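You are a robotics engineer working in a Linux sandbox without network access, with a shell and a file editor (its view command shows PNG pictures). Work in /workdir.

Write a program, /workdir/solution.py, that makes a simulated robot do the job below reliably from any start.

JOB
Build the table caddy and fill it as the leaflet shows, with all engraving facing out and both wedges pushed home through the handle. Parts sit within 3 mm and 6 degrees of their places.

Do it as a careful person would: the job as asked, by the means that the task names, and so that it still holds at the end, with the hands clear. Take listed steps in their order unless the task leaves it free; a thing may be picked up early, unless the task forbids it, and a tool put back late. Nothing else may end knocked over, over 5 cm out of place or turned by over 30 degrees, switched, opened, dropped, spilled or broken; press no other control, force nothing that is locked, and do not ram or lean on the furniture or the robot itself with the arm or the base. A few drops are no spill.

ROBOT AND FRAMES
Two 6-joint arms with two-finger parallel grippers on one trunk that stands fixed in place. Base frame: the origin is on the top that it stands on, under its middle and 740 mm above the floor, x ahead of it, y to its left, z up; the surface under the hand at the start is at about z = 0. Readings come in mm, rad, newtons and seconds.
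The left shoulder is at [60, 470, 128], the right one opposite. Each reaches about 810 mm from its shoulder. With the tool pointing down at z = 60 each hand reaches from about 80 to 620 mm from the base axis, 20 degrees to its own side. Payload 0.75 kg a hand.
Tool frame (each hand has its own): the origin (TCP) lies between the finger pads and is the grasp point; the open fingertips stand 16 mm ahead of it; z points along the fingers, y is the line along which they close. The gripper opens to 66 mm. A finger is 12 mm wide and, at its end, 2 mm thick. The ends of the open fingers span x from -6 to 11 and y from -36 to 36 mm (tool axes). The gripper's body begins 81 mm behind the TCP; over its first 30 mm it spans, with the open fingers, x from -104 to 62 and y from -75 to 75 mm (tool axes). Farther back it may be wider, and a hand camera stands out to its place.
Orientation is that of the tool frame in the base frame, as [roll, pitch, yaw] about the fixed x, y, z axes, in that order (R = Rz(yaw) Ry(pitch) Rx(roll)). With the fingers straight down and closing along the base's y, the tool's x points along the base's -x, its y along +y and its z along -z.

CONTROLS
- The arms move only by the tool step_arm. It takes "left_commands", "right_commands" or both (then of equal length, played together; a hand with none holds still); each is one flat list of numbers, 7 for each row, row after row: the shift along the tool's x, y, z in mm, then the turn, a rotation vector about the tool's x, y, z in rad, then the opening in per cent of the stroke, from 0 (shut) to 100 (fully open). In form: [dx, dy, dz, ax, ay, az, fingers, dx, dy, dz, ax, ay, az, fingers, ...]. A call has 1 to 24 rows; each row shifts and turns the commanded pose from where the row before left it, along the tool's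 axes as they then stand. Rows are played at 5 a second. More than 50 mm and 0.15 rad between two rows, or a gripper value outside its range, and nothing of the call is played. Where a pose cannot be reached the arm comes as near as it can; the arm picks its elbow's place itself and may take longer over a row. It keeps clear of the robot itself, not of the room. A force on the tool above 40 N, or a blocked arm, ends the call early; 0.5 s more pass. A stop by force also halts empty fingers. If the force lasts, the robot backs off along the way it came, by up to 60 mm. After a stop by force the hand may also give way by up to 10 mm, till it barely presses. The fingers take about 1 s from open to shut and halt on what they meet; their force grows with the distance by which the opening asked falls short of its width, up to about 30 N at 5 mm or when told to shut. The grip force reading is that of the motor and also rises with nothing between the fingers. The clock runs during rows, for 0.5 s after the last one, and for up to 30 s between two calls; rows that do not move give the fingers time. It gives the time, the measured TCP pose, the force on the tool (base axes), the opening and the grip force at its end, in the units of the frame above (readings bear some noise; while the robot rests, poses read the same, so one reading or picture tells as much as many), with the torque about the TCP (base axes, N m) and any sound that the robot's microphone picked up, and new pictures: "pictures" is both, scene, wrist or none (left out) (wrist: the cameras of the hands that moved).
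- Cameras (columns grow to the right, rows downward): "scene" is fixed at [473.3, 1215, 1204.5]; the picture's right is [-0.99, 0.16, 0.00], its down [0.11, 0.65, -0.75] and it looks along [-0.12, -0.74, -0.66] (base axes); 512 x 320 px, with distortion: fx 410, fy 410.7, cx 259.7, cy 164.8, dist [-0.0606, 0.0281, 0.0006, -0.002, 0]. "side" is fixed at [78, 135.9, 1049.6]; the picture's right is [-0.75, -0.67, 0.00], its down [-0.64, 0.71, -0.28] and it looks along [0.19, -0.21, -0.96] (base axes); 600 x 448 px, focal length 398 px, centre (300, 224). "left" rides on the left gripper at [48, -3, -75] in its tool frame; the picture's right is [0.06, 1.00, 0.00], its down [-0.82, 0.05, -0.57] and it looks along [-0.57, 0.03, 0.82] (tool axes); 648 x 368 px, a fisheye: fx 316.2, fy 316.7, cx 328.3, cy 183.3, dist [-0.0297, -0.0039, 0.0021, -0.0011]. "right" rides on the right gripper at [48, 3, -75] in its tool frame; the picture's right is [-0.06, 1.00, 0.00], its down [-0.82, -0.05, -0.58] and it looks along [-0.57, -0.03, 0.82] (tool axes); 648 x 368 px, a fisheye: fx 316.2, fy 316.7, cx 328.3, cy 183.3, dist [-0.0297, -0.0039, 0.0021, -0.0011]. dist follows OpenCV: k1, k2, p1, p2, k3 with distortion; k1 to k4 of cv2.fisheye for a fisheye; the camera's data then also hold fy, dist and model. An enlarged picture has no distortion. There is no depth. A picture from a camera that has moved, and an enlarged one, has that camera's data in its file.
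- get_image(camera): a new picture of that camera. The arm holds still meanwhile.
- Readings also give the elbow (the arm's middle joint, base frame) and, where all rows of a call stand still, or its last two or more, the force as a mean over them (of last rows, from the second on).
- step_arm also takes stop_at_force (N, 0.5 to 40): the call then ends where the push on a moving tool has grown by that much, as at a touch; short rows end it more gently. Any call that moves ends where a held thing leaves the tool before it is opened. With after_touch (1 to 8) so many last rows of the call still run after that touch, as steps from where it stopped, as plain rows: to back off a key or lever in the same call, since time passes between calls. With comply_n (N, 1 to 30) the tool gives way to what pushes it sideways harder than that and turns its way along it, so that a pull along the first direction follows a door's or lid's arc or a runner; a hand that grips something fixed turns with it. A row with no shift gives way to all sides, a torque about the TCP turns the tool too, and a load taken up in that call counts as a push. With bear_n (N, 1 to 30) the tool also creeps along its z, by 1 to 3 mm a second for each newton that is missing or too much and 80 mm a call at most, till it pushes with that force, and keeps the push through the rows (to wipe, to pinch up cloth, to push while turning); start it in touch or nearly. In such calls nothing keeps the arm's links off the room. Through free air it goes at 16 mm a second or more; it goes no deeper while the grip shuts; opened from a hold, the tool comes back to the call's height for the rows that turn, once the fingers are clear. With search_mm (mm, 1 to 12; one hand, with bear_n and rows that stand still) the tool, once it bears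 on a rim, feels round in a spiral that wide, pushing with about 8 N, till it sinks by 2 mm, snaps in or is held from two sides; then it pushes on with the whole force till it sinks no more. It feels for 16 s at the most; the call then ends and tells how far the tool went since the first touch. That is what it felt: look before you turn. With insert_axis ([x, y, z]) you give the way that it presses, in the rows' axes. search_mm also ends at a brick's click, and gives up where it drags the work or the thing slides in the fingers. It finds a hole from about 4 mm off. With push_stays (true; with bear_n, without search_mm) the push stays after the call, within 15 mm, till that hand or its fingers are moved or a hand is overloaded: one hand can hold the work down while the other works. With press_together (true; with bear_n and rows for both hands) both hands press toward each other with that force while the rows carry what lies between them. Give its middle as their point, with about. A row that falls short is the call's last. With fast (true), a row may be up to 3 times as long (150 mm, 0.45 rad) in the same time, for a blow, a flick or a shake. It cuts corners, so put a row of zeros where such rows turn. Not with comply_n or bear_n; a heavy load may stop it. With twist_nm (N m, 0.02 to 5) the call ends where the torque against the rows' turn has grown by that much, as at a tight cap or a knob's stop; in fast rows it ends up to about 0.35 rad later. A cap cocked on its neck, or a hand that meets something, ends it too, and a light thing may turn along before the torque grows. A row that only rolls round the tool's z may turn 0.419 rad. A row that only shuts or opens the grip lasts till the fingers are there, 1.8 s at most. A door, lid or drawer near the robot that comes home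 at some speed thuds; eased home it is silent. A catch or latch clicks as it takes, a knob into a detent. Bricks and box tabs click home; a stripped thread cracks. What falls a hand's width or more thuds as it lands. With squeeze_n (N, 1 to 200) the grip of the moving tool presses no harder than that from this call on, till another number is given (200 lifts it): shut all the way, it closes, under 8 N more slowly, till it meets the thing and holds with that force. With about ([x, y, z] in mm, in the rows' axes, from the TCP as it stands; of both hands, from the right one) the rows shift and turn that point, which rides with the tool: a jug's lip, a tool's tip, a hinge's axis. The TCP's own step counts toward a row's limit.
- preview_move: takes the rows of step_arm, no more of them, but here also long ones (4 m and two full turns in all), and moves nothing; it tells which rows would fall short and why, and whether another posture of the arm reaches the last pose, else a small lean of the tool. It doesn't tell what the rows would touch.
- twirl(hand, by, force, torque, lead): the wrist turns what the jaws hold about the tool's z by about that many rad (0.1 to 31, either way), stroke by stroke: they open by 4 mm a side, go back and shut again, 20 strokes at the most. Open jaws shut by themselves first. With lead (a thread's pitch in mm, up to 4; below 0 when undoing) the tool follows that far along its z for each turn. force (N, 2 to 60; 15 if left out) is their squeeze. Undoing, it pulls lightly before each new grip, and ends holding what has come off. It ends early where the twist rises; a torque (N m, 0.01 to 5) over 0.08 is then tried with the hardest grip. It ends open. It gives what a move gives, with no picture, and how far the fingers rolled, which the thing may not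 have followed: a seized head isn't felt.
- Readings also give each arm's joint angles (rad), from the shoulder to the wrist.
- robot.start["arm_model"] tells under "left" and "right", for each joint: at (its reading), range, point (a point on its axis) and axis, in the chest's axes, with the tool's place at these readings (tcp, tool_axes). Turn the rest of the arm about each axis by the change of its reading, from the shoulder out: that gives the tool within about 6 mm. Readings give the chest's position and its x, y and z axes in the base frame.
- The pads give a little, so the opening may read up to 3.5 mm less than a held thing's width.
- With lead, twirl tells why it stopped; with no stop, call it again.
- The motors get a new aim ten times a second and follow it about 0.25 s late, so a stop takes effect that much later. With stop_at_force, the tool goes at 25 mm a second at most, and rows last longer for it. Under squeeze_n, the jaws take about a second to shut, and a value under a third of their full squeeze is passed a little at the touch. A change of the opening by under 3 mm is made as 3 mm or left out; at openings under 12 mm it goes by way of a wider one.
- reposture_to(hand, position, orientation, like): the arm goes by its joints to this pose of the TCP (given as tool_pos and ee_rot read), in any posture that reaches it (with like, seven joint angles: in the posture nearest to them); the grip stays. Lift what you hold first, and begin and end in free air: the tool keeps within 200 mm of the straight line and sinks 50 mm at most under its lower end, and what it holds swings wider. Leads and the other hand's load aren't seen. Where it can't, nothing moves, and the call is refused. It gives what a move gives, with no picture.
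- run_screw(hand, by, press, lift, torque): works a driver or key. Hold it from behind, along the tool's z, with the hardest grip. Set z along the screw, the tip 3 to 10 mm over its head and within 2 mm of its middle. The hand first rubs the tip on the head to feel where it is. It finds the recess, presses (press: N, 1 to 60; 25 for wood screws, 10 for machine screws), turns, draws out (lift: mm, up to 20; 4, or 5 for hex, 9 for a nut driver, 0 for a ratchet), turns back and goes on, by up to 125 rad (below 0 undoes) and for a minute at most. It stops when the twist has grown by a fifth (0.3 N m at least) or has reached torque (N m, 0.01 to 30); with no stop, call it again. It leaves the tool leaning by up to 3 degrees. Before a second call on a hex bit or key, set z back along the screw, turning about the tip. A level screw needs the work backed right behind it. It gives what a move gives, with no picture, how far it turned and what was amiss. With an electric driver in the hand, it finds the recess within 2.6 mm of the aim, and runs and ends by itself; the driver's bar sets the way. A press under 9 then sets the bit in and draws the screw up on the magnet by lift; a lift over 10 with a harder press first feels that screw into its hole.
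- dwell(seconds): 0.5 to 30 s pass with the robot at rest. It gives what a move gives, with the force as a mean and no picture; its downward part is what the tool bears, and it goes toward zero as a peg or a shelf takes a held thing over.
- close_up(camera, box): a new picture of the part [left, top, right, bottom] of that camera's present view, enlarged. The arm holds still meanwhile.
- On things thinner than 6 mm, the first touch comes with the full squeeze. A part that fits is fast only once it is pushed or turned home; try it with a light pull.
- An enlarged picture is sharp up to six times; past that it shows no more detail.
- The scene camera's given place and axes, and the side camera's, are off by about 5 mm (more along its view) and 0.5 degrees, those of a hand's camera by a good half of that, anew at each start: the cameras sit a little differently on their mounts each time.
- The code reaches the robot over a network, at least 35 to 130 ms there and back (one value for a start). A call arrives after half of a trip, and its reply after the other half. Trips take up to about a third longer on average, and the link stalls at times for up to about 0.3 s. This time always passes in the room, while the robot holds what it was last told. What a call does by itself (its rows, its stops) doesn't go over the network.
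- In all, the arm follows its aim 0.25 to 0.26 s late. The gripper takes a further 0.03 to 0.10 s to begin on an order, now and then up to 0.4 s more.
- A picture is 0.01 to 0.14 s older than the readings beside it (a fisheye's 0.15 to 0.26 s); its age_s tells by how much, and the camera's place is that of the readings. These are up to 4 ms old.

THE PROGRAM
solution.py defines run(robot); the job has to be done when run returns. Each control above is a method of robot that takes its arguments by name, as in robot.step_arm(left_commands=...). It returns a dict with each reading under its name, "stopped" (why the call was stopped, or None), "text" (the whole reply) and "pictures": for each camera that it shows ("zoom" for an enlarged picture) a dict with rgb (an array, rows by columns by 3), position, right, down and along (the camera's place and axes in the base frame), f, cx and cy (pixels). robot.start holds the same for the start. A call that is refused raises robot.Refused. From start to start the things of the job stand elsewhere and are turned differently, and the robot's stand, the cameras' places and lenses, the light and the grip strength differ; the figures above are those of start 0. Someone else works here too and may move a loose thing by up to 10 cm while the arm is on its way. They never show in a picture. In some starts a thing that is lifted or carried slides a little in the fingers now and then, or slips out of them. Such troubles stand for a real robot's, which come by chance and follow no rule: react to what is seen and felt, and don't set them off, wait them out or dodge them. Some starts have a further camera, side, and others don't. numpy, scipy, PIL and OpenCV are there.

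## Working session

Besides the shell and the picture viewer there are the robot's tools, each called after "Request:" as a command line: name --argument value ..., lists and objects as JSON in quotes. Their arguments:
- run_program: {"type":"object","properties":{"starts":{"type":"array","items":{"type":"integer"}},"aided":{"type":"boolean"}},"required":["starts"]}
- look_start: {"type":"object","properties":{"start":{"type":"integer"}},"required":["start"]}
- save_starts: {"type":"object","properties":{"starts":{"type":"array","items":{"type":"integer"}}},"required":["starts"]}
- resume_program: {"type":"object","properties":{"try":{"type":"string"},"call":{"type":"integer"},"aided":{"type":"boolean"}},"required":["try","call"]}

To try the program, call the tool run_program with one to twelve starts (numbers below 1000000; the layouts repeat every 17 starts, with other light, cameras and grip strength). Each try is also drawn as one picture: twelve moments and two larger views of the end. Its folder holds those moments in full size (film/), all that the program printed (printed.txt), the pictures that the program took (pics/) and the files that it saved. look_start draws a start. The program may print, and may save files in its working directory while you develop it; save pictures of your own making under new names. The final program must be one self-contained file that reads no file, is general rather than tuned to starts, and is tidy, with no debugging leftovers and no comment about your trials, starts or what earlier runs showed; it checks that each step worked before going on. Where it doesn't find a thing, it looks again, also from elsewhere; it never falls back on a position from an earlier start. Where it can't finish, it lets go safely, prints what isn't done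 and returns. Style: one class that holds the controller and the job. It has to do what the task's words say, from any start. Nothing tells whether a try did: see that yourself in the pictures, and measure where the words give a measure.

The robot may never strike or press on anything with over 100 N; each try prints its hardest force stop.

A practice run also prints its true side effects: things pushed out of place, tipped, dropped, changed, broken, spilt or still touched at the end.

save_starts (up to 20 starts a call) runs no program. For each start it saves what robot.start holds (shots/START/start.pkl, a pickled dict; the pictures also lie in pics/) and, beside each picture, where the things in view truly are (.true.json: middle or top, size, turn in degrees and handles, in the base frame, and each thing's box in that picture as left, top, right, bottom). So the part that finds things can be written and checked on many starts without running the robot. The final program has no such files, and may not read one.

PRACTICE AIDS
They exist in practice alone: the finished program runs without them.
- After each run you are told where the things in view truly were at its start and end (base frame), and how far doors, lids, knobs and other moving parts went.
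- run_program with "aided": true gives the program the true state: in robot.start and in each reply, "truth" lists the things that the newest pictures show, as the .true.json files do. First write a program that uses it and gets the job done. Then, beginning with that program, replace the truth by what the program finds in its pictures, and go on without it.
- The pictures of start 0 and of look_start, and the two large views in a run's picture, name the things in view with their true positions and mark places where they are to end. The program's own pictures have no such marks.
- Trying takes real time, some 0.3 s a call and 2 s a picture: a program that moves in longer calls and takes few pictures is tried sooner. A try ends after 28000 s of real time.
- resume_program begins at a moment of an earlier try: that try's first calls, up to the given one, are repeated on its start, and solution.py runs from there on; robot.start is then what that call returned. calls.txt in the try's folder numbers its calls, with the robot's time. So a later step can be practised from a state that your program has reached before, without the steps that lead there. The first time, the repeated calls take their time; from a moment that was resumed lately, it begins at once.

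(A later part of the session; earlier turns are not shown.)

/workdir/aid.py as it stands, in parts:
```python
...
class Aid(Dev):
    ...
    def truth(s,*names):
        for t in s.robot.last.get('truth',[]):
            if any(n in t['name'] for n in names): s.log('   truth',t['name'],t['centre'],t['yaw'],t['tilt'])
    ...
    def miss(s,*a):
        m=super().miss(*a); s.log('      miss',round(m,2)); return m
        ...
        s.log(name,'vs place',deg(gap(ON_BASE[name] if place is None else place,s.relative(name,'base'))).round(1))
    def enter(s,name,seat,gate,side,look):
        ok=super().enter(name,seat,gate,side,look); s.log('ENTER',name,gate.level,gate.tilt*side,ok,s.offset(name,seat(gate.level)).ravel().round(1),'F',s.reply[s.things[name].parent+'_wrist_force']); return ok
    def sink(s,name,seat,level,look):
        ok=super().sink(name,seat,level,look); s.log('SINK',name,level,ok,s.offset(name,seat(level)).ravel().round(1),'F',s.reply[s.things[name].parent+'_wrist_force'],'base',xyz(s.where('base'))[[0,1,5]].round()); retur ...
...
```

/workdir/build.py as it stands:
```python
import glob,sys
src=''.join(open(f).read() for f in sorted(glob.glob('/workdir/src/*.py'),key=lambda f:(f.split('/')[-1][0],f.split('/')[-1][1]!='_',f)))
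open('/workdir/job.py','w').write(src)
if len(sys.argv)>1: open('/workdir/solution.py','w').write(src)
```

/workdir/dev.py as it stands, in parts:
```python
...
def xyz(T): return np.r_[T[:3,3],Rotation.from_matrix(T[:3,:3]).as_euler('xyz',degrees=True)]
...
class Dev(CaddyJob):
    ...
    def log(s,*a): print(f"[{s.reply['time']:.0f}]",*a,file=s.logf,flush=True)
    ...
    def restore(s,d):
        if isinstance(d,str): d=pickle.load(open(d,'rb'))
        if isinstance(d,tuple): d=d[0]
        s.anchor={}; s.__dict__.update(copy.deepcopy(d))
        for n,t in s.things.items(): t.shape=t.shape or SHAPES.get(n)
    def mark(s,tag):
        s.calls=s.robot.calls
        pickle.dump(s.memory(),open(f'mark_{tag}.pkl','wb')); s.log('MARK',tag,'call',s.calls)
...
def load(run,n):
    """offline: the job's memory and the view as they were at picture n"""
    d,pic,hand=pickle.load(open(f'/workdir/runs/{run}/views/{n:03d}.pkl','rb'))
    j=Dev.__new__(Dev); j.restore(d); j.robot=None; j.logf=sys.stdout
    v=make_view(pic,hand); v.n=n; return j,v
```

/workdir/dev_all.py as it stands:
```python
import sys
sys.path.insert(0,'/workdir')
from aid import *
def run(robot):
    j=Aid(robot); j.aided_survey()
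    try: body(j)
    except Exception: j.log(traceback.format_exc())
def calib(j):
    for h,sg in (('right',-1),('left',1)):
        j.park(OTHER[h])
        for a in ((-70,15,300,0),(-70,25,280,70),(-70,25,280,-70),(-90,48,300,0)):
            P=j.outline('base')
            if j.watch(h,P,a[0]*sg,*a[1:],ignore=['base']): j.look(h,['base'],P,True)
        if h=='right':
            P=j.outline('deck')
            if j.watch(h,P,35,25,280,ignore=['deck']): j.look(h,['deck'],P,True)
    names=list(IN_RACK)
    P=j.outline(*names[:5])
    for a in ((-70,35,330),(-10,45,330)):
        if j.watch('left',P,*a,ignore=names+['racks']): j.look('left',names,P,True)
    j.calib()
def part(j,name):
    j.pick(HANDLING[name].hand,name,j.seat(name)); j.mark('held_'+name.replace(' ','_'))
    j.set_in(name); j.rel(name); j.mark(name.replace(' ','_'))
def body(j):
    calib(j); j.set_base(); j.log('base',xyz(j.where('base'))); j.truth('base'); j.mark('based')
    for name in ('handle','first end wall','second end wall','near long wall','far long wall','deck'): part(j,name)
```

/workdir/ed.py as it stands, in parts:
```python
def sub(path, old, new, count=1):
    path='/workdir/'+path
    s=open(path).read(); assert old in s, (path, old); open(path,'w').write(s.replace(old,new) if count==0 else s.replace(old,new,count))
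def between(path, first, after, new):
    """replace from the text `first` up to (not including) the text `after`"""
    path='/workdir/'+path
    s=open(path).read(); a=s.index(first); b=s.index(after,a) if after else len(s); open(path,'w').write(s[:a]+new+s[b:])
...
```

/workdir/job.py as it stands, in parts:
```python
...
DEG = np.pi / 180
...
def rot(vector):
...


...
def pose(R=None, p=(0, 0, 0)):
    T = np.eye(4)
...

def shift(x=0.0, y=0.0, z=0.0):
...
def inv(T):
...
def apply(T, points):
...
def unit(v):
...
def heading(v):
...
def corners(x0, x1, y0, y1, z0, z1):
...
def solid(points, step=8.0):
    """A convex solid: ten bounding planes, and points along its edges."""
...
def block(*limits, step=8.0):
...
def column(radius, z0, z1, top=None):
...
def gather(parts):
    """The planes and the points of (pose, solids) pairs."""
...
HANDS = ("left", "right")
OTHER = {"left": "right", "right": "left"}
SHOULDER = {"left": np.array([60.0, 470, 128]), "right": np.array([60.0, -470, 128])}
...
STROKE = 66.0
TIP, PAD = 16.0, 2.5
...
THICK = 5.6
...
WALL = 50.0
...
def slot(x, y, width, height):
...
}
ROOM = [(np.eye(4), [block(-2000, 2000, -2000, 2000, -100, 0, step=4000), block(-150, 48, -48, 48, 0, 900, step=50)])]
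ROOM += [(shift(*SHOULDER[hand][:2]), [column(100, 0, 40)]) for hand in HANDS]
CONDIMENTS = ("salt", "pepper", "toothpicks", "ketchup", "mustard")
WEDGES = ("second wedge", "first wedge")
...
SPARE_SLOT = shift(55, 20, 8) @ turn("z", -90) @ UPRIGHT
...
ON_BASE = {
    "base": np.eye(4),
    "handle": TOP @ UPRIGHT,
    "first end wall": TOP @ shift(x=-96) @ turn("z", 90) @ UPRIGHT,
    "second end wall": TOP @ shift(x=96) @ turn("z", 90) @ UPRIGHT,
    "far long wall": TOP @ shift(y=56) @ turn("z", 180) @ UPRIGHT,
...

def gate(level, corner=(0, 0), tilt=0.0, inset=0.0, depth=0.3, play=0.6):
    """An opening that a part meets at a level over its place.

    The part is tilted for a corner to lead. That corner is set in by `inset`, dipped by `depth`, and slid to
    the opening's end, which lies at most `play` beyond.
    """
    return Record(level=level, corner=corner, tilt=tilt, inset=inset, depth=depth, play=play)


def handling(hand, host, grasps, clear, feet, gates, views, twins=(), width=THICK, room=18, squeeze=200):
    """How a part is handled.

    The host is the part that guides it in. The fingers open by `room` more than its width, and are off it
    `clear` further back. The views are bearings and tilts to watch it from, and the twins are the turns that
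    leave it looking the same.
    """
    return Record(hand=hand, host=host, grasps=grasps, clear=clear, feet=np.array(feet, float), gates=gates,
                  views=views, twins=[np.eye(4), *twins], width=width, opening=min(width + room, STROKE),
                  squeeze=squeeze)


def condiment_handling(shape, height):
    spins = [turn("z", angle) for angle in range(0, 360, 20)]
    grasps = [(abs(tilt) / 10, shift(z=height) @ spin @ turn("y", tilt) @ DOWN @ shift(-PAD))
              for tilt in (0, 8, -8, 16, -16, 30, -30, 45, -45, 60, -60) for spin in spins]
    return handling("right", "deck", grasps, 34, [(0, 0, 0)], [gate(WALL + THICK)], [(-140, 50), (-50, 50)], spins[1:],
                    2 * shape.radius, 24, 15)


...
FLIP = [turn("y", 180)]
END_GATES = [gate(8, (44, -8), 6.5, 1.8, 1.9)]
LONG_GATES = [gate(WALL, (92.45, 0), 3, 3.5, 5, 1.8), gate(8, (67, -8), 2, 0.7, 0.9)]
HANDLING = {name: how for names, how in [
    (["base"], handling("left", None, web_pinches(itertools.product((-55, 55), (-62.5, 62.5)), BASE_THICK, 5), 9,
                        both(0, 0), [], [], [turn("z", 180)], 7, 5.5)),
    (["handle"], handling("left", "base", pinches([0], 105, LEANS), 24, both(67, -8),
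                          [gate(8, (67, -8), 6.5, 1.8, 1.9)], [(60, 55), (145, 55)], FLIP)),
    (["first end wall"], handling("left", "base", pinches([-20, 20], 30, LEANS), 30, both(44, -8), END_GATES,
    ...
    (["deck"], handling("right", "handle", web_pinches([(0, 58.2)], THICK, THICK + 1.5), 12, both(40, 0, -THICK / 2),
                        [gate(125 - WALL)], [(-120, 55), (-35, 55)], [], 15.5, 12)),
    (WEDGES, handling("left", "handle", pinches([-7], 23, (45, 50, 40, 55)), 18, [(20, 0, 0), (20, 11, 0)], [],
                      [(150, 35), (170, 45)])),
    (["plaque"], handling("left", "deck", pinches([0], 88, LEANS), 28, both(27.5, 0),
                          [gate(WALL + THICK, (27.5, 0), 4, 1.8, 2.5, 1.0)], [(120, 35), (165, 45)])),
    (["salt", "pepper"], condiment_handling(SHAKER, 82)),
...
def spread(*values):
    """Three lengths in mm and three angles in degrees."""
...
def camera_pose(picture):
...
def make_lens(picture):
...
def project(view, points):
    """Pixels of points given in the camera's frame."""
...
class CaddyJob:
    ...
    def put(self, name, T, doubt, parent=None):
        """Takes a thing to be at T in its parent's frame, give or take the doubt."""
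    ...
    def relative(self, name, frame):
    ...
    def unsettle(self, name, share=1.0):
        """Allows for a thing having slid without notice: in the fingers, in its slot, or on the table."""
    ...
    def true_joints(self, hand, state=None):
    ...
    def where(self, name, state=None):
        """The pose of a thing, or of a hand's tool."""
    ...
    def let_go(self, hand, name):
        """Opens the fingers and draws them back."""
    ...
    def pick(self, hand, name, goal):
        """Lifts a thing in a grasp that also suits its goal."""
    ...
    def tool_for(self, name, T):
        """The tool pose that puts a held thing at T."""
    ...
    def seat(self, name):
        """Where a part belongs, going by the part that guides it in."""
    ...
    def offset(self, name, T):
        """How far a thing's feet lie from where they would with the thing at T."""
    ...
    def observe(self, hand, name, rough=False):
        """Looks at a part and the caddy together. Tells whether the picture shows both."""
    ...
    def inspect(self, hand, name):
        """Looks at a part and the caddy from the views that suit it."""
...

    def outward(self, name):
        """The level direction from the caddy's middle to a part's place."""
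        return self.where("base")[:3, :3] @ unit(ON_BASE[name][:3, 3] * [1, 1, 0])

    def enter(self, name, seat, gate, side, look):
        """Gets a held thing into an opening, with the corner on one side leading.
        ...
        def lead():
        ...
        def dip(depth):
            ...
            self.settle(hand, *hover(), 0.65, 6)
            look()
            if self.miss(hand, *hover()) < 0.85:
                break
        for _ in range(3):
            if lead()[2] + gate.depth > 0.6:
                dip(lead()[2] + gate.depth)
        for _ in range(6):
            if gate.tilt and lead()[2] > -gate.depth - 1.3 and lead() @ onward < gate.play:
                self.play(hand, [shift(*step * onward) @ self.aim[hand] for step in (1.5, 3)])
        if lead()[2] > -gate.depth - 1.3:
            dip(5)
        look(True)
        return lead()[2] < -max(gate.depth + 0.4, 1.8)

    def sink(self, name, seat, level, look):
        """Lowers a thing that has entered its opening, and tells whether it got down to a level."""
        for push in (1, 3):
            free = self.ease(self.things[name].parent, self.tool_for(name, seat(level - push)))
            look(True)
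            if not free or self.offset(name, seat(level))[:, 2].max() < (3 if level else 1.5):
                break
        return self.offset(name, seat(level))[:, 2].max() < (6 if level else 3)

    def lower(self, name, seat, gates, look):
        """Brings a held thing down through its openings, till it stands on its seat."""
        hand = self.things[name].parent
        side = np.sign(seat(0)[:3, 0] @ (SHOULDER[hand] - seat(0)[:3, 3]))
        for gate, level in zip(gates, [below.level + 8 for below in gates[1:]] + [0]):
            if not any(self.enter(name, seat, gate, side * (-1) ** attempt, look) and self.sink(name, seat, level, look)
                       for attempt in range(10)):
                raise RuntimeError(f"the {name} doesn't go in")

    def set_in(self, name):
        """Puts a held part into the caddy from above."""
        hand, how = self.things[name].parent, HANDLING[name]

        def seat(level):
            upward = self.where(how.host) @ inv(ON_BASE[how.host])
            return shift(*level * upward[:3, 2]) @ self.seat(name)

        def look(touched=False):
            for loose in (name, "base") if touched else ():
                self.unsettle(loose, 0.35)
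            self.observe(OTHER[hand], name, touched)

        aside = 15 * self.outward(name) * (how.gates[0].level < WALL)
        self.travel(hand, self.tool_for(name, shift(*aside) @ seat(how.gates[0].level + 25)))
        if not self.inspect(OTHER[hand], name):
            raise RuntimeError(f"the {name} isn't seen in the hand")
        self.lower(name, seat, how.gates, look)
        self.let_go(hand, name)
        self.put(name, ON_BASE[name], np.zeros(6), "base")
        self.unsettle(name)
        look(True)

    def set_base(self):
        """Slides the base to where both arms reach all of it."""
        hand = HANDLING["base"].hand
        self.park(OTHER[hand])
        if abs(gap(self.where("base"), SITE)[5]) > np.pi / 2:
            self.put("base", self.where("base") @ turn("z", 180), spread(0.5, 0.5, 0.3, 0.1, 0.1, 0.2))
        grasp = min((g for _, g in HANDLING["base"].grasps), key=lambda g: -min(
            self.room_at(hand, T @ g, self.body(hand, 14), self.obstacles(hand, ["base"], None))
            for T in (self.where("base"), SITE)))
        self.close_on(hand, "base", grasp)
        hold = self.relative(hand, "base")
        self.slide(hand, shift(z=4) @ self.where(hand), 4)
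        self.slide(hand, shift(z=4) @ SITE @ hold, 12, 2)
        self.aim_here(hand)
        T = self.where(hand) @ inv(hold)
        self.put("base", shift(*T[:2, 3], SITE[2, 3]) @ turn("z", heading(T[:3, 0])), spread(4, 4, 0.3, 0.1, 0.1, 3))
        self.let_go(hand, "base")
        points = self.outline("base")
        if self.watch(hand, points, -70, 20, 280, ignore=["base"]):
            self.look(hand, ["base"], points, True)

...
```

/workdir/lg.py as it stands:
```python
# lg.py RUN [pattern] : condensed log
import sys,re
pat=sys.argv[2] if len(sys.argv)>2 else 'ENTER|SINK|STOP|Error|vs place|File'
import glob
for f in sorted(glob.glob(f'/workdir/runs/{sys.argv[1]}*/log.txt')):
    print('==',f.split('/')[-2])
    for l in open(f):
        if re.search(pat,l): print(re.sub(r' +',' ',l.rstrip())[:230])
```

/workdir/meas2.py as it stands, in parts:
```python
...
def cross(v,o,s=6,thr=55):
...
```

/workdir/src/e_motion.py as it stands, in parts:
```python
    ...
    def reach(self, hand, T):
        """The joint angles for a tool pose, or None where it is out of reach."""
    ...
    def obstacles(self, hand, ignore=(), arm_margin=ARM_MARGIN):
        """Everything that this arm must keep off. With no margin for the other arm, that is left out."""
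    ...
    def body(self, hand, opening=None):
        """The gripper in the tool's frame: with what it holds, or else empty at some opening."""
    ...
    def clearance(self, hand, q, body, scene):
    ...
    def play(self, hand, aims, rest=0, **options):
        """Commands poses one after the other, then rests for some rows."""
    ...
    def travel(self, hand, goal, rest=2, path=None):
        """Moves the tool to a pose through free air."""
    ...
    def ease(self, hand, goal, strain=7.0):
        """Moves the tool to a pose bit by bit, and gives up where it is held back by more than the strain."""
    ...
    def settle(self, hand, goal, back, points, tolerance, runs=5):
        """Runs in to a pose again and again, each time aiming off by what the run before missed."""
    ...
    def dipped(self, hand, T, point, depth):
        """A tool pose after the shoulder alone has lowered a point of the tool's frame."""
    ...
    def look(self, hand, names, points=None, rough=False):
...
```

```bash
cd /workdir && python3 lg.py 033 'ENTER|SINK|STOP|Error:|MARK deck' | sed 's/ wall//' | cut -c1-130
```

```text
== 033_start0
[155] ENTER handle 8 6.5 True [-0.8 0.5 12.1 0.2 -0. -3.6] F [1.2, 0.4, -0.2]
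[162] SINK handle 0 True [-0.2 0.2 -0.3 -0.2 0.1 -0.2] F [-2.7, 6.2, 1.6] base [ 230. 11. -180.]
[239] ENTER first end 8 -6.5 True [-0.2 -0.1 -5.6 -1.3 0.4 4. ] F [4.5, -6.4, 0.4]
[245] SINK first end 0 True [ 0.1 0.2 0.1 -0.3 0.2 0.4] F [-2.3, 4.5, 3.7] base [ 230. 14. -179.]
RuntimeError: no free way for the left arm
== 033_start14
[116] STOP stopped in row 21 (left hand): the held thing left the tool; the commanded pose is now the measured one ["left joints a
RuntimeError: the left arm was stopped: stopped in row 21 (left hand): the held thing left the tool; the commanded pose is now the
== 033_start3
[150] ENTER handle 8 6.5 True [-0.1 0.3 11.5 0.7 0.2 -3.6] F [1.1, -2.5, 2.1]
[157] SINK handle 0 True [-0.3 0.4 -0.4 -0.3 -0.3 -0.3] F [-0.7, 4.0, 3.8] base [216. 8. 178.]
[226] ENTER first end 8 -6.5 True [ 0.1 -0.6 -6.2 -1.6 -0.1 3. ] F [4.6, -7.0, 1.2]
[235] SINK first end 0 True [ 0.1 -0.1 -0.1 0.3 -0.1 0.3] F [-2.6, 4.5, 7.0] base [215. 11. 179.]
[311] ENTER second end 8 -6.5 True [-0.2 -0.3 -4.6 1.5 0.2 5.4] F [-0.5, -4.9, 1.4]
[317] SINK second end 0 True [-0.3 -0. 0.1 0.2 -0. 0.4] F [-1.8, 4.5, 6.9] base [215. 12. 178.]
[375] ENTER near long 50.0 3.0 True [-1.8 1.5 -0.2 -1.6 1.8 -6.7] F [1.3, -1.8, 1.3]
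[383] SINK near long 16 True [-1.4 0.4 -2.3 -1.3 0.7 -3.1] F [-1.2, 2.5, 0.0] base [216. 13. 178.]
[394] ENTER near long 8 2.0 True [-0.1 0.5 2.1 0. -0.2 -3.1] F [3.3, -3.3, 1.9]
[399] SINK near long 0 True [-0.1 0.1 -0.4 -0.1 0.2 -0.8] F [-1.0, 3.7, 3.6] base [215. 13. 178.]
[473] ENTER far long 50.0 -3.0 True [ 3.5 1.4 -5.3 3.3 1. 1.7] F [1.6, -2.8, 1.2]
[480] SINK far long 16 False [-0.1 -2.7 3.9 -0.2 -3. 9.2] F [-1.4, 4.7, 9.1] base [214. 13. 178.]
[521] ENTER far long 50.0 3.0 True [-4.5 1.6 0.6 -4.7 2.2 -7.2] F [-4.9, 11.5, -1.8]
[529] SINK far long 16 False [ -9.6 -0.2 27.3 -14.6 0.5 -9.3] F [3.4, -3.7, 12.7] base [213. 13. 179.]
[567] ENTER far long 50.0 -3.0 True [ 2.6 1.7 -6.2 2.5 1.7 -0.8] F [-2.0, 6.2, -0.7]
[574] SINK far long 16 False [14.3 -4.4 -8.5 9.3 -3.9 27.4] F [0.3, -3.9, 12.2] base [214. 12. 178.]
[616] ENTER far long 50.0 3.0 True [-4.6 2.3 -1.2 -4.8 1.9 -8.6] F [-3.8, 10.2, -1.2]
[624] SINK far long 16 False [-10.2 -0.3 27.9 -15.2 -0.2 -8.6] F [2.2, -5.7, 12.6] base [212. 13. 179.]
[662] ENTER far long 50.0 -3.0 True [ 0.5 0.7 -5.9 0.3 0.6 0.6] F [0.3, 2.5, 0.7]
[670] SINK far long 16 True [-1.5 -0.7 -0. -1.5 -0.4 0.2] F [0.9, -1.7, 1.3] base [214. 13. 178.]
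[681] ENTER far long 8 -2.0 False [ 0. 0.4 -1.4 0. 2.1 2. ] F [4.4, -7.4, 6.7]
[725] ENTER far long 8 2.0 False [ 3. -2.1 -0.4 3. -7.2 -0. ] F [-3.8, 1.0, 8.6]
[749] ENTER far long 8 -2.0 True [-0.2 1. -6.8 -0.3 1.1 -2.3] F [0.9, 1.3, 1.3]
[753] SINK far long 0 True [-0.3 0.5 -0.4 -0.3 0.6 -0.3] F [-2.2, 3.8, 3.3] base [ 214. 20. -178.]
[811] ENTER deck 75.0 0.0 True [ 0.2 0.1 -2.1 0.2 0.4 -1.8] F [-1.7, -1.0, 0.4]
[824] SINK deck 0 True [ 0.9 -0.5 -0.5 0.9 -0.5 -0.1] F [-0.7, 1.1, 2.6] base [ 215. 20. -178.]
[829] MARK deck call 499
```

```bash
cd /workdir && tail -22 runs/033_start14/log.txt | grep -v '^ *\(File\|\^\)' | cut -c1-250 | tail -12; tail -4 runs/033_start14/calls.txt | cut -c1-200; cat runs/033_start14/printed.txt | head; ls runs/033_start14/ runs/033_start14/film
```

```text
         ~~~~^^^
    for name in ('handle','first end wall','second end wall','near long wall','far long wall','deck'): part(j,name)
                                                                                                       ~~~~^^^^^^^^
    j.set_in(name); j.rel(name); j.mark(name.replace(' ','_'))
    ~~~~~~~~^^^^^^
    self.travel(hand, self.tool_for(name, shift(*aside) @ seat(how.gates[0].level + 25)))
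    ~~~~~~~~~~~^^^^^^^^^^^^^^^^^^^^^^^^^^^^^^^^^^^^^^^^^^^^^^^^^^^^^^^^^^^^^^^^^^^^^^^^^^
    self.play(hand, [self.command(hand, arm_frames(hand, q)[-1]) for q in joints], rest)
    ~~~~~~~~~^^^^^^^^^^^^^^^^^^^^^^^^^^^^^^^^^^^^^^^^^^^^^^^^^^^^^^^^^^^^^^^^^^^^^^^^^^^
    raise RuntimeError(f"the {hand} arm was stopped: {self.reply['stopped']}")
RuntimeError: the left arm was stopped: stopped in row 21 (left hand): the held thing left the tool; the commanded pose is now the measured one

50 108.1 s step_arm
51 109.7 s step_arm
52 111.3 s step_arm
53 116.3 s step_arm
runs/033_start14/:
calls.txt
film
film.png
log.txt
mark_based.pkl
mark_held_handle.pkl
pics
printed.txt
solution.py
views

runs/033_start14/film:
00_0s.png
01_17s.png
02_24s.png
03_39s.png
04_53s.png
05_58s.png
06_70s.png
07_76s.png
08_87s.png
09_99s.png
10_106s.png
11_116s.png
```

View /workdir/runs/033_start14/film.png

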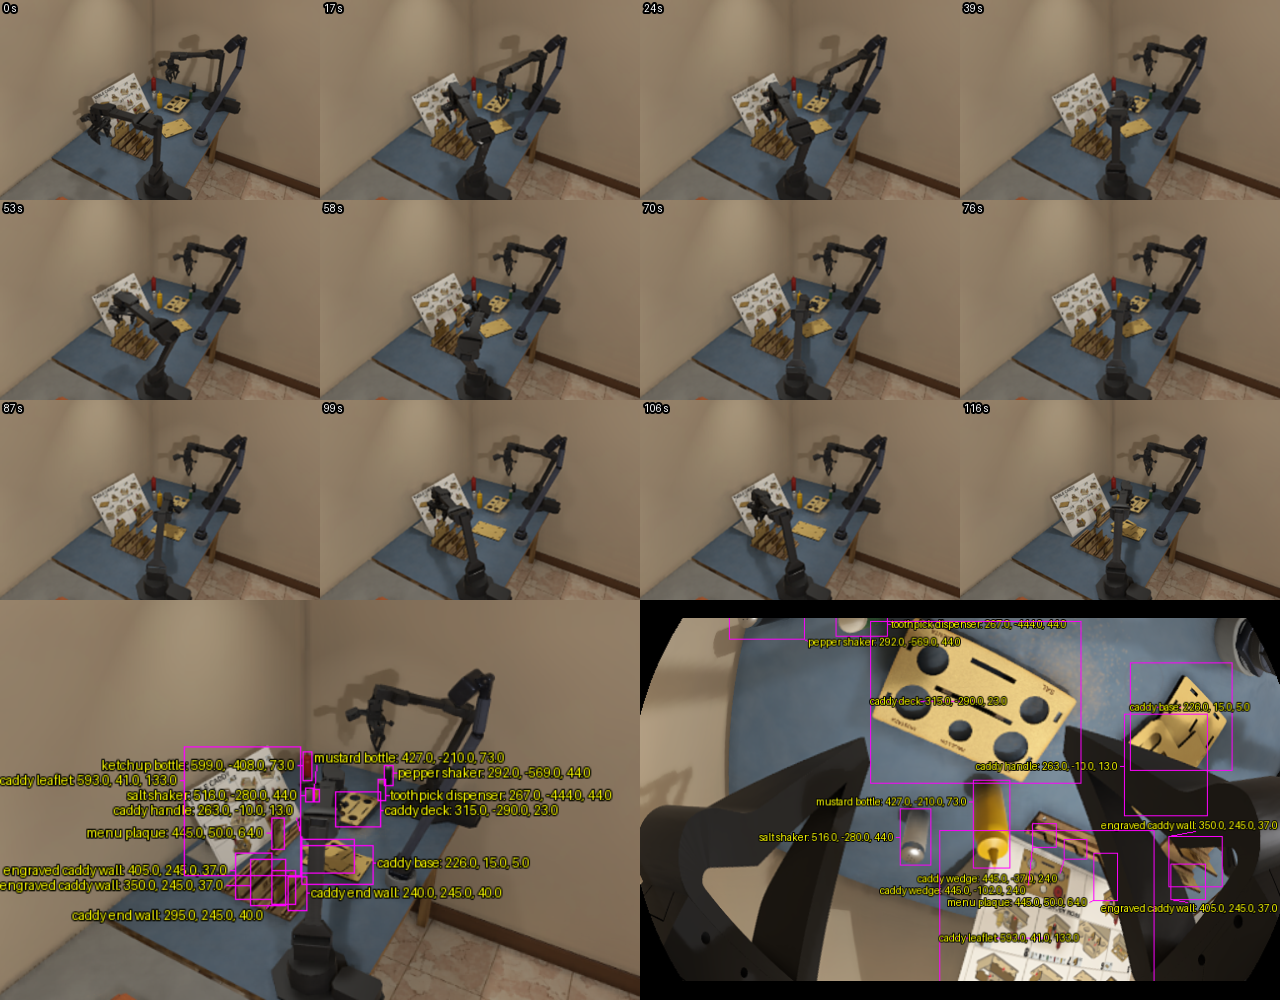

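```bash
cd /workdir && cat > slips.py <<'EOF'
from dev import *
import glob
for run in sys.argv[1:]:
  for d in sorted(glob.glob(f'runs/{run}*')):
    last={}; out=[]
    for f in sorted(glob.glob(d+'/views/*.pkl')):
        j,v=load(d[5:],int(f[-7:-4]))
        for n,t in j.things.items():
            if t.parent in HANDS:
                try: r=j.relative(n,t.parent)
                except Exception: continue
                g=inv(r)@[PAD,0,TIP,1]; a=heading((inv(r))[:3,2])+90
                if n not in last or np.abs(g-last[n]).max()>1.5: out.append(f"{n[:9]}@{j.reply['time']:.0f}:({g[0]:.0f},{g[1]:.0f},{a:.0f}d)"); last[n]=g
    print(d[5:],' '.join(out))
EOF
python3 slips.py 031 032 033 2>&1 | cut -c1-900
```

```text
031_start0 left came@7:(0,-16,-0d) right cam@7:(0,-16,-0d) right cam@26:(1,-17,-0d) right cam@30:(1,-17,-0d) left came@47:(-1,-15,0d) left came@55:(-1,-16,-0d) handle@124:(0,104,0d) handle@134:(2,102,0d) first end@191:(-20,28,30d) second en@263:(-20,31,30d) second en@370:(-22,30,26d) near long@455:(-2,36,20d) near long@592:(-2,34,14d)
031_start14 left came@7:(1,-16,-0d) right cam@7:(0,-15,-0d) right cam@28:(1,-16,-0d) left came@46:(-1,-18,-0d) handle@123:(-0,104,0d) first end@193:(-20,29,30d)
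031_start3 left came@7:(-0,-16,-0d) right cam@7:(-1,-16,-0d) right cam@20:(0,-17,-0d) left came@47:(-2,-16,0d) left came@53:(-2,-15,0d) handle@121:(1,106,0d) handle@131:(2,109,1d) right cam@151:(-1,-17,0d) first end@202:(-20,30,30d) first end@244:(-21,28,29d) second en@281:(-21,28,30d) near long@358:(-0,35,20d) near long@539:(-2,34,10d)
032_start0 left came@7:(0,-16,-0d) right cam@7:(0,-16,-0d) right cam@20:(1,-17,-0d) right cam@30:(1,-17,-0d) left came@40:(1,-14,-0d) left came@48:(-1,-16,0d) left came@55:(-1,-16,0d) handle@129:(0,104,0d) handle@140:(2,102,-0d) first end@271:(-18,28,30d) second en@351:(-20,29,30d) second en@360:(-21,28,30d) near long@434:(-0,39,-0d) near long@482:(-3,35,-34d) near long@559:(-5,37,-69d) near long@582:(-6,35,-72d)
032_start14 left came@7:(1,-16,-0d) right cam@7:(0,-15,-0d) right cam@28:(1,-16,-0d) left came@46:(-1,-18,-0d) handle@121:(1,104,-0d) handle@146:(-0,108,-1d) first end@212:(-20,31,30d) first end@216:(-21,30,27d)
032_start3 left came@7:(-0,-16,-0d) right cam@7:(-1,-16,-0d) right cam@20:(0,-17,-0d) left came@47:(-2,-15,0d) left came@59:(-2,-15,0d) handle@124:(0,105,0d) right cam@151:(-1,-17,0d) handle@163:(1,107,-1d) first end@290:(-19,31,30d) first end@316:(-21,29,29d) second en@356:(-21,28,30d) second en@415:(-23,28,31d) near long@536:(-1,36,-0d)
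033_start0 left came@7:(0,-16,-0d) right cam@7:(0,-16,-0d) right cam@20:(1,-17,-0d) right cam@30:(1,-17,-0d) left came@48:(-0,-15,0d) left came@55:(-0,-16,0d) handle@127:(-0,102,0d) handle@137:(2,100,-0d) first end@205:(-19,32,30d) first end@205:(-17,31,31d) first end@208:(-19,31,29d)
033_start14 left came@7:(1,-16,-0d) right cam@7:(0,-15,-0d) right cam@18:(1,-16,-0d) right cam@28:(1,-16,-0d) left came@46:(-1,-18,-0d)
033_start3 left came@7:(-0,-16,-0d) right cam@7:(-1,-16,-0d) right cam@20:(-0,-18,-0d) left came@47:(-2,-15,0d) left came@54:(-2,-15,0d) handle@114:(-0,105,0d) handle@124:(1,108,1d) first end@200:(-21,29,30d) second en@279:(-20,30,30d) near long@360:(-0,35,-0d) near long@360:(-1,39,-1d) near long@365:(-1,42,-1d) far long @439:(-0,38,0d) far long @500:(-2,40,-11d) far long @529:(-1,38,-5d) far long @538:(2,40,1d) far long @567:(1,42,5d) far long @574:(-1,44,-5d) far long @588:(-0,42,-10d) far long @624:(0,40,-2d) far long @640:(3,41,4d) far long @640:(3,44,7d) far long @670:(1,43,7d) deck@794:(-0,58,270d)
```

```bash
cd /workdir && cat > t.py <<'EOF'
from aid import *
j=Aid.__new__(Aid); j.restore('runs/033_start0/mark_held_second_end_wall.pkl'); j.robot=None; j.logf=sys.stdout
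n='second end wall'
print(xyz(j.where(n)), xyz(j.where('base')))
goal=j.tool_for(n,shift(*15*j.outward(n))@shift(z=33)@j.seat(n))
b,sc=j.body('left'),j.obstacles('left')
q=j.reach('left',goal); print(q, j.clearance('left',q,b,sc), j.clearance('left',j.true_joints('left'),b,sc))
print(j.clearance('left',q,b,gather(ROOM)))
EOF
python3 t.py; grep GRASP runs/033_start0/log.txt | tail -1; python3 - <<'EOF'
import pickle,cv2,numpy as np
d=pickle.load(open('/workdir/shots/0/start.pkl','rb'))
EOF
```

```text
[290.23 246.75  43.48  88.6    0.65 -89.83] [ 230.19   14.13    5.35   -0.03    0.08 -178.97]
[-1.42  0.16  1.9  -0.07  0.74  0.18] -4.533268 10.808826
-4.533268
[254] GRASP second end wall 7.9 q [-30.  -5. 132. -25.  45.  77.] [-79.  12. 111.  -6.  37.  14.] z [ 0.   -0.34 -0.94] [ 0.01 -0.34 -0.94] 0.2s
```

```bash
cd /workdir && cat > t.py <<'EOF'
from dev import *
from mont import mont
d=pickle.load(open('shots/0/start.pkl','rb')); ims=[]
for c,box in (('side',(300,280,560,440)),('scene',(260,40,460,300))):
    p=d['pictures'][c]; v=make_lens(p); T=inv(camera_pose(p)); S=3 if c=='side' else 2
    im=cv2.resize(p['rgb'][...,::-1],None,fx=S,fy=S,interpolation=cv2.INTER_CUBIC); im=(255*(im/255)**0.6).astype(np.uint8)
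    for r,col in ((48,(0,0,255)),(22,(0,255,0))):
      for z in (0,100,200,400):
        a=np.linspace(0,6.3,30); q=(project(v,apply(T,np.c_[r*np.cos(a),r*np.sin(a),a*0+z]))+.5)*S
        cv2.polylines(im,[q.astype(np.int32)],False,col,1)
    ims.append(im[box[1]*S:box[3]*S,box[0]*S:box[2]*S])
h=max(i.shape[0] for i in ims); cv2.imwrite('v/a.png',np.hstack([np.pad(i,((0,h-i.shape[0]),(0,0),(0,0))) for i in ims]))
EOF
python3 t.py
```

```text
(no output)
```

View /workdir/v/a.png

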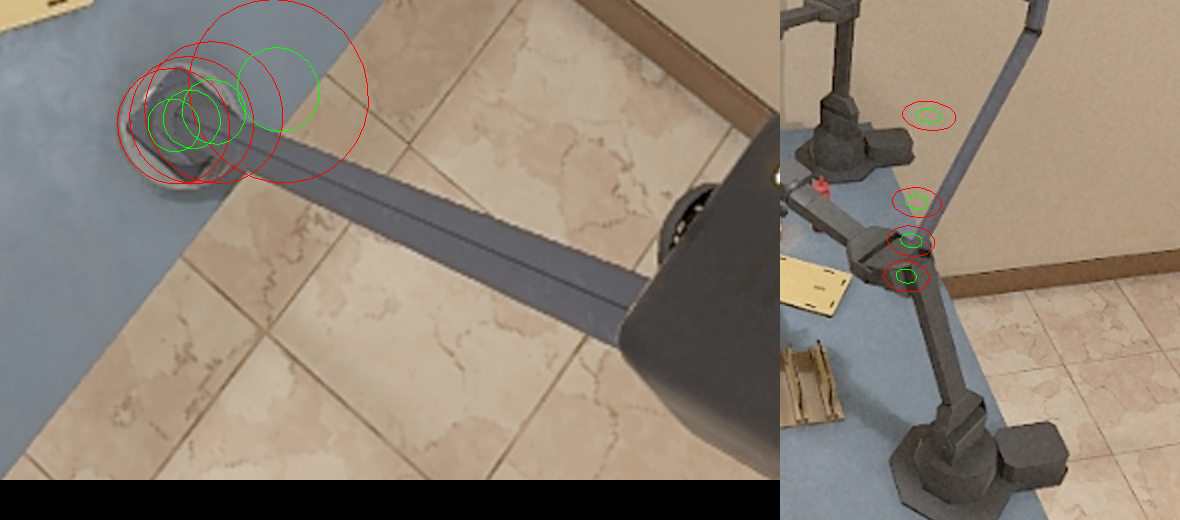

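```bash
cd /workdir && python3 - <<'EOF'
from ed import *
sub(M,'''ROOM = [(np.eye(4), [block(-2000, 2000, -2000, 2000, -100, 0, step=4000), block(-150, 48, -48, 48, 0, 900, step=50)])]
''','''MAST = [column(50, 0, 80), solid(corners(-50, 28, -30, 30, 80, 80) + corners(-260, -140, -30, 30, 800, 800), 20)]
ROOM = [(np.eye(4), [block(-2000, 2000, -2000, 2000, -100, 0, step=4000), *MAST])]
''')
between(M,'def gate(','def handling(','''def gate(level, corner=(0, 0), edge=0.0, tilt=0.0, inset=0.0, play=0.6):
    """An opening that a part meets at a level over its place, with an edge of some length.

    The part is tilted for a corner to lead. That corner is set in by `inset`, dipped by `depth`, and slid to
    the opening's end, which lies at most `play` beyond. It is deeper than `drop` once all the edge is in.
    """
    slope = edge * np.sin(tilt * DEG)
    return Record(level=level, corner=corner, tilt=tilt, inset=inset, play=play,
                  depth=np.clip(0.8 * slope, 0.3, 4), drop=max(slope + 0.6, 2.2))


''')
sub(M,'gate(8, (44, -8), 6.5, 1.8, 1.9)','gate(8, (44, -8), 18, 6.5, 1.8)')
sub(M,'gate(WALL, (92.45, 0), 3, 3.5, 5, 1.8), gate(8, (67, -8), 2, 0.7, 0.9)','gate(WALL, (92.45, 0), 185, 3.5, 3, 1.5), gate(8, (67, -8), 24, 2, 0.7)')
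sub(M,'gate(8, (67, -8), 6.5, 1.8, 1.9)','gate(8, (67, -8), 24, 6.5, 1.8)')
sub(M,'gate(WALL + THICK, (27.5, 0), 4, 1.8, 2.5, 1.0)','gate(WALL + THICK, (27.5, 0), 55, 4, 1.8, 1.0)')
sub(F,'lead()[2] > -gate.depth - 1.3','lead()[2] > -gate.drop',0)
sub(F,'''            dip(5)
        look(True)
        return lead()[2] < -max(gate.depth + 0.4, 1.8)''','''            dip(5)
        look(True)
        return lead()[2] < -min(gate.depth + 0.4, 3) and lead()[2] < -1.8''')
between(F,'        for gate, level in zip(gates','    def set_in','''        for gate, end in zip(gates, [below.level + 8 for below in gates[1:]] + [0]):
            levels = [gate.level - 6, end] if gate.level > end + 12 else [end]
            if not any(self.enter(name, seat, gate, side * (-1) ** attempt, look)
                       and all(self.sink(name, seat, level, look) for level in levels) for attempt in range(10)):
                raise RuntimeError(f"the {name} doesn't go in")

''')
sub(F,'(6 if level else 3)','(4 if level else 3)')
sub(F,'(3 if level else 1.5)','(2.5 if level else 1.5)')
sub('slips.py',"if t.parent in HANDS:","if t.parent in HANDS and t.shape:")
EOF
python3 build.py
python3 - <<'EOF'
import sys; sys.path.insert(0,'/workdir')
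import os; os.chdir('/workdir')
from dev import *
j,v=load('025_start3',18); im=v.rgb[...,::-1].clip(0,255).astype(np.uint8); cv2.imwrite('v/a.png',im)
EOF
```

```text
(no output)
```

View /workdir/v/a.png

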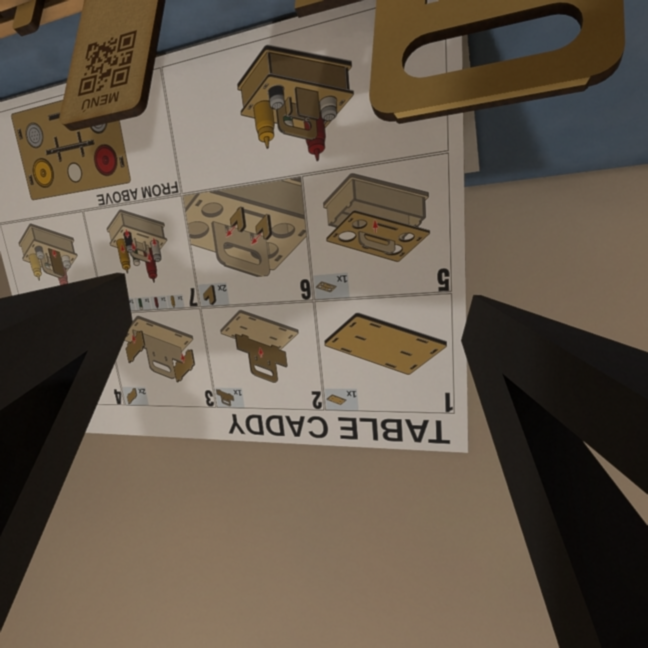

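```bash
cd /workdir && python3 - <<'EOF'
from ed import *
between(M,'def gate(','def condiment_handling','''X, Y, Z = np.eye(3)


def gate(level, corner=(0, 0, 0), edge=0.0, tilt=0.0, inset=0.0, play=0.6, along=X):
    """An opening that a part meets at a level short of its place, with an edge of some length and direction.

    The part is tilted for a corner to lead. That corner is set in by `inset`, dipped by `depth`, and slid to
    the opening's end, which lies at most `play` beyond. It is deeper than `drop` once all the edge is in.
    """
    slope = edge * np.sin(tilt * DEG)
    return Record(level=level, corner=np.array(corner, float), along=along, tilt=tilt, inset=inset, play=play,
                  depth=np.clip(0.8 * slope, 0.3, 4), drop=max(slope + 0.6, 2.2))


def handling(hand, host, grasps, clear, feet, gates, views, twins=(), width=THICK, room=18, squeeze=200, back=Y):
    """How a part is handled.

    The host is the part that guides it in, and `back` is its own axis along which it would come out. The fingers
    open by `room` more than its width, and are off it `clear` further back. The views are bearings and tilts to
    watch it from, and the twins are the turns that leave it looking the same.
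    """
    return Record(hand=hand, host=host, grasps=grasps, clear=clear, feet=np.array(feet, float), gates=gates,
                  views=views, twins=[np.eye(4), *twins], width=width, opening=min(width + room, STROKE),
                  squeeze=squeeze, back=back)


''')
sub(M,'2 * shape.radius, 24, 15)','2 * shape.radius, 24, 15, Z)')
sub(M,'(44, -8), 18','(44, -8, 0), 18'); sub(M,'(92.45, 0), 185','(92.45, 0, 0), 185'); sub(M,'gate(8, (67, -8),','gate(8, (67, -8, 0),',0); sub(M,'(27.5, 0), 55','(27.5, 0, 0), 55')
sub(M,'[], 15.5, 12))','[], 15.5, 12, back=Z))')
sub(M,'''[(20, 0, 0), (20, 11, 0)], [],
                      [(150, 35), (170, 45)])),''','''[(20, 0, 0), (0, 13, 0)],
                      [gate(20, (20, 6, THICK / 2), THICK, 8, 1.0, along=Z)], [(150, 35), (170, 45)], back=-X)),''')
between(F,'    def outward(','    def set_base','''    def enter(self, name, seat, gate, side, aside, look):
        """Gets a held thing into an opening, with the corner on one side leading.

        A tab has next to no play along its slot. So the plate is tilted till one corner leads, that corner is
        dipped in, and the plate is slid to the slot's end, where it drops.
        """
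        hand, how = self.things[name].parent, HANDLING[name]
        low = gate.corner + (side - 1) * (gate.corner @ gate.along) * gate.along
        tilt = rot(side * gate.tilt * DEG * np.cross(how.back, gate.along))
        lean = pose(tilt, low - tilt @ low - side * gate.inset * gate.along)
        onward, up = (seat(0)[:3, :3] @ axis for axis in (side * gate.along, how.back))

        def advanced(T, depth):
            if up[2] < 0.9:
                return shift(*-depth * up) @ T
            return self.dipped(hand, T, apply(self.relative(name, hand), low), depth)

        def hover():
            entry = self.tool_for(name, seat(gate.level - 1) @ lean)
            above = advanced(entry, -4)
            foot, points = (apply(self.relative(name, hand), p) for p in (low, how.feet))
            return above, 18 * unit(apply(above, foot) - apply(entry, foot)) + 7 * aside, points

        def lead(axis):
            return (apply(self.where(name), low) - apply(seat(gate.level), low)) @ axis

        def dip(depth):
            self.play(hand, [advanced(self.aim[hand], depth * share) for share in (0.4, 0.7, 1)], 1)

        for _ in range(3):
            self.settle(hand, *hover(), 0.65, 6)
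            look()
            if self.miss(hand, *hover()) < 0.85:
                break
        for _ in range(3):
            if lead(up) + gate.depth > 0.6:
                dip(lead(up) + gate.depth)
        for _ in range(6):
            if gate.tilt and lead(up) > -gate.drop and lead(onward) < gate.play:
                self.play(hand, [shift(*step * onward) @ self.aim[hand] for step in (1.5, 3)])
        if lead(up) > -gate.drop:
            dip(5)
        look(True)
        return lead(up) < -np.clip(gate.depth + 0.4, 1.8, 3)

    def short_of(self, name, T):
        """How much further in a thing has to go to be at T."""
        return (self.offset(name, T) @ T[:3, :3] @ HANDLING[name].back).max()

    def sink(self, name, seat, level, look):
        """Moves on a thing that has entered its opening, and tells whether it got to a level."""
        for push in (1, 3):
            free = self.ease(self.things[name].parent, self.tool_for(name, seat(level - push)))
            look(True)
            if not free or self.short_of(name, seat(level)) < (2.5 if level else 1.5):
                break
        return self.short_of(name, seat(level)) < (4 if level else 3)

    def lower(self, name, place, gates, aside, look):
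        """Brings a held thing through its openings to its place. Each new attempt strays a little more."""
        hand, back = self.things[name].parent, HANDLING[name].back
        stray = np.zeros(3)

        def seat(level):
            return place() @ shift(*level * back + stray)

        for gate, end in zip(gates, [below.level + 8 for below in gates[1:]] + [0]):
            side = np.sign(place()[:3, :3] @ gate.along @ (SHOULDER[hand] - place()[:3, 3]))
            for attempt in range(12):
                stray = np.cross(back, self.random.normal(size=3)) * min(0.25 * max(attempt - 1, 0), 1.2)
                entered = self.enter(name, seat, gate, side * (-1) ** attempt, aside, look)
                stray = np.zeros(3)
                if entered and all(self.sink(name, seat, level, look)
                                   for level in [gate.level - 6] * (gate.level > end + 12) + [end]):
                    break
            else:
                raise RuntimeError(f"the {name} doesn't go in")

    def set_in(self, name):
        """Puts a held part into the caddy."""
        hand, how = self.things[name].parent, HANDLING[name]

        def look(touched=False):
            for loose in (name, "base") if touched else ():
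                self.unsettle(loose, 0.35)
            self.observe(OTHER[hand], name, touched)

        aside = Z if name in WEDGES else self.where("base")[:3, :3] @ unit(ON_BASE[name][:3, 3] * [1, 1, 0])
        start = shift(*15 * aside * (how.gates[0].level < WALL)) @ self.seat(name)
        self.travel(hand, self.tool_for(name, start @ shift(*(how.gates[0].level + 25) * how.back)))
        if not self.inspect(OTHER[hand], name):
            raise RuntimeError(f"the {name} isn't seen in the hand")
        self.lower(name, lambda: self.seat(name), how.gates, aside, look)
        self.let_go(hand, name)
        self.put(name, ON_BASE[name], np.zeros(6), "base")
        self.unsettle(name)
        look(True)

    def rack_plaque(self):
        """Stands the plaque in a slot that has come free, since it is in the way of the hand that takes the wedges."""
        hand = HANDLING["plaque"].hand
        self.pick(hand, "plaque", self.where("racks") @ SPARE_SLOT)
        self.travel(hand, self.tool_for("plaque", shift(z=60) @ self.seat("plaque") @ shift(y=WALL)))
        self.inspect(OTHER[hand], "plaque")
        self.travel(hand, self.tool_for("plaque", shift(z=40) @ self.where("racks") @ SPARE_SLOT))
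        self.lower("plaque", lambda: self.where("racks") @ SPARE_SLOT, [gate(16)], np.zeros(3), lambda *_: None)
        self.let_go(hand, "plaque")
        self.put("plaque", SPARE_SLOT, spread(3, 0.5, 0.6, 1.5, 0.3, 0.3), "racks")

''')
between('aid.py','    def enter(','    def sink','''    def enter(s,name,seat,gate,side,aside,look):
        ok=super().enter(name,seat,gate,side,aside,look); s.log('ENTER',name,gate.level,gate.tilt*side,ok,s.offset(name,seat(gate.level)).ravel().round(1),'F',s.reply[s.things[name].parent+'_wrist_force']); return ok
''')
sub('dev_all.py',"""    for name in ('handle','first end wall','second end wall','near long wall','far long wall','deck'): part(j,name)""","""    for name in ('handle','first end wall','second end wall','near long wall','far long wall','deck'): part(j,name)
    j.rack_plaque(); j.mark('racked'); j.truth('plaque')
    for name in WEDGES: part(j,name); j.truth('wedge','base')
    for name in (*CONDIMENTS,'plaque'): part(j,name)""")
EOF
python3 build.py; grep "MARK deck" runs/033_start3/log.txt
cat > solution.py <<'EOF'
import sys
sys.path.insert(0,'/workdir')
from dev_all import *
def run(robot):
    j=Aid(robot,'/workdir/runs/033_start3/mark_deck.pkl')
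    try:
        j.rack_plaque(); j.mark('racked'); j.truth('plaque')
        for name in WEDGES: part(j,name); j.truth('wedge','base')
    except Exception: j.log(traceback.format_exc())
EOF
```

```text
[829] MARK deck call 499
```

Request:
resume_program --try "033_start3" --call 499 --aided true

```text
start 3: the program ran to its end; ended at 1411 s after 368 calls; force stops 0; side effects: tc wedge1 is still touched; picture: runs/034_start3/film.png
truly, at the start (base frame, mm): caddy base middle [194.0, -79.0, 5.0], turned -29.0 degrees; caddy end wall middle [190.0, 195.0, 40.0], turned -90.0 degrees; engraved caddy wall middle [300.0, 195.0, 37.0], turned -90.0 degrees; caddy end wall middle [245.0, 195.0, 40.0], turned -90.0 degrees; engraved caddy wall middle [355.0, 195.0, 37.0], turned -90.0 degrees; caddy handle middle [410.0, 195.0, 75.0], turned -90.0 degrees; ketchup bottle middle [201.0, -594.0, 73.0], turned -132.0 degrees; mustard bottle middle [383.0, -552.0, 73.0], turned 131.0 degrees; salt shaker middle [566.0, -514.0, 44.0], turned 27.0 degrees; pepper shaker middle [414.0, -239.0, 44.0], turned 66.0 degrees; toothpick dispenser middle [531.0, -310.0, 44.0], turned -9.0 degrees; caddy deck middle [265.0, -340.0, 23.0], turned -90.0 degrees; caddy wedge middle [395.0, -87.0, 24.0], turned -90.0 degrees; caddy wedge middle [395.0, -152.0, 24.0], turned -90.0 degrees; menu plaque middle [395.0, 0.0, 64.0], turned -90.0 degrees; folded orange t-shirt middle [279.0, 833.0, 52.0], turned -90.0 degrees
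truly, at the end (base frame, mm): caddy base middle [208.0, 10.0, 5.0], turned -2.0 degrees; caddy end wall middle [304.0, 7.0, 34.0], turned -92.0 degrees; engraved caddy wall middle [207.0, -46.0, 31.0], turned -2.0 degrees; caddy end wall middle [112.0, 13.0, 34.0], turned -92.0 degrees; engraved caddy wall middle [210.0, 66.0, 31.0], turned 178.0 degrees; caddy handle middle [208.0, 9.0, 69.0], turned -2.0 degrees; ketchup bottle middle [201.0, -594.0, 73.0], turned -132.0 degrees; mustard bottle middle [383.0, -552.0, 73.0], turned 131.0 degrees; salt shaker middle [566.0, -514.0, 44.0], turned 27.0 degrees; pepper shaker middle [414.0, -239.0, 44.0], turned 66.0 degrees; toothpick dispenser middle [531.0, -310.0, 44.0], turned -9.0 degrees; caddy deck middle [209.0, 10.0, 63.0], turned 178.0 degrees; caddy wedge middle [184.0, 12.0, 82.0], turned -92.0 degrees; caddy wedge middle [236.0, 27.0, 82.0], turned -99.0 degrees; menu plaque middle [355.0, 216.0, 64.0], turned -90.0 degrees; caddy leaflet middle [559.0, -31.0, 133.0], turned -89.0 degrees
```

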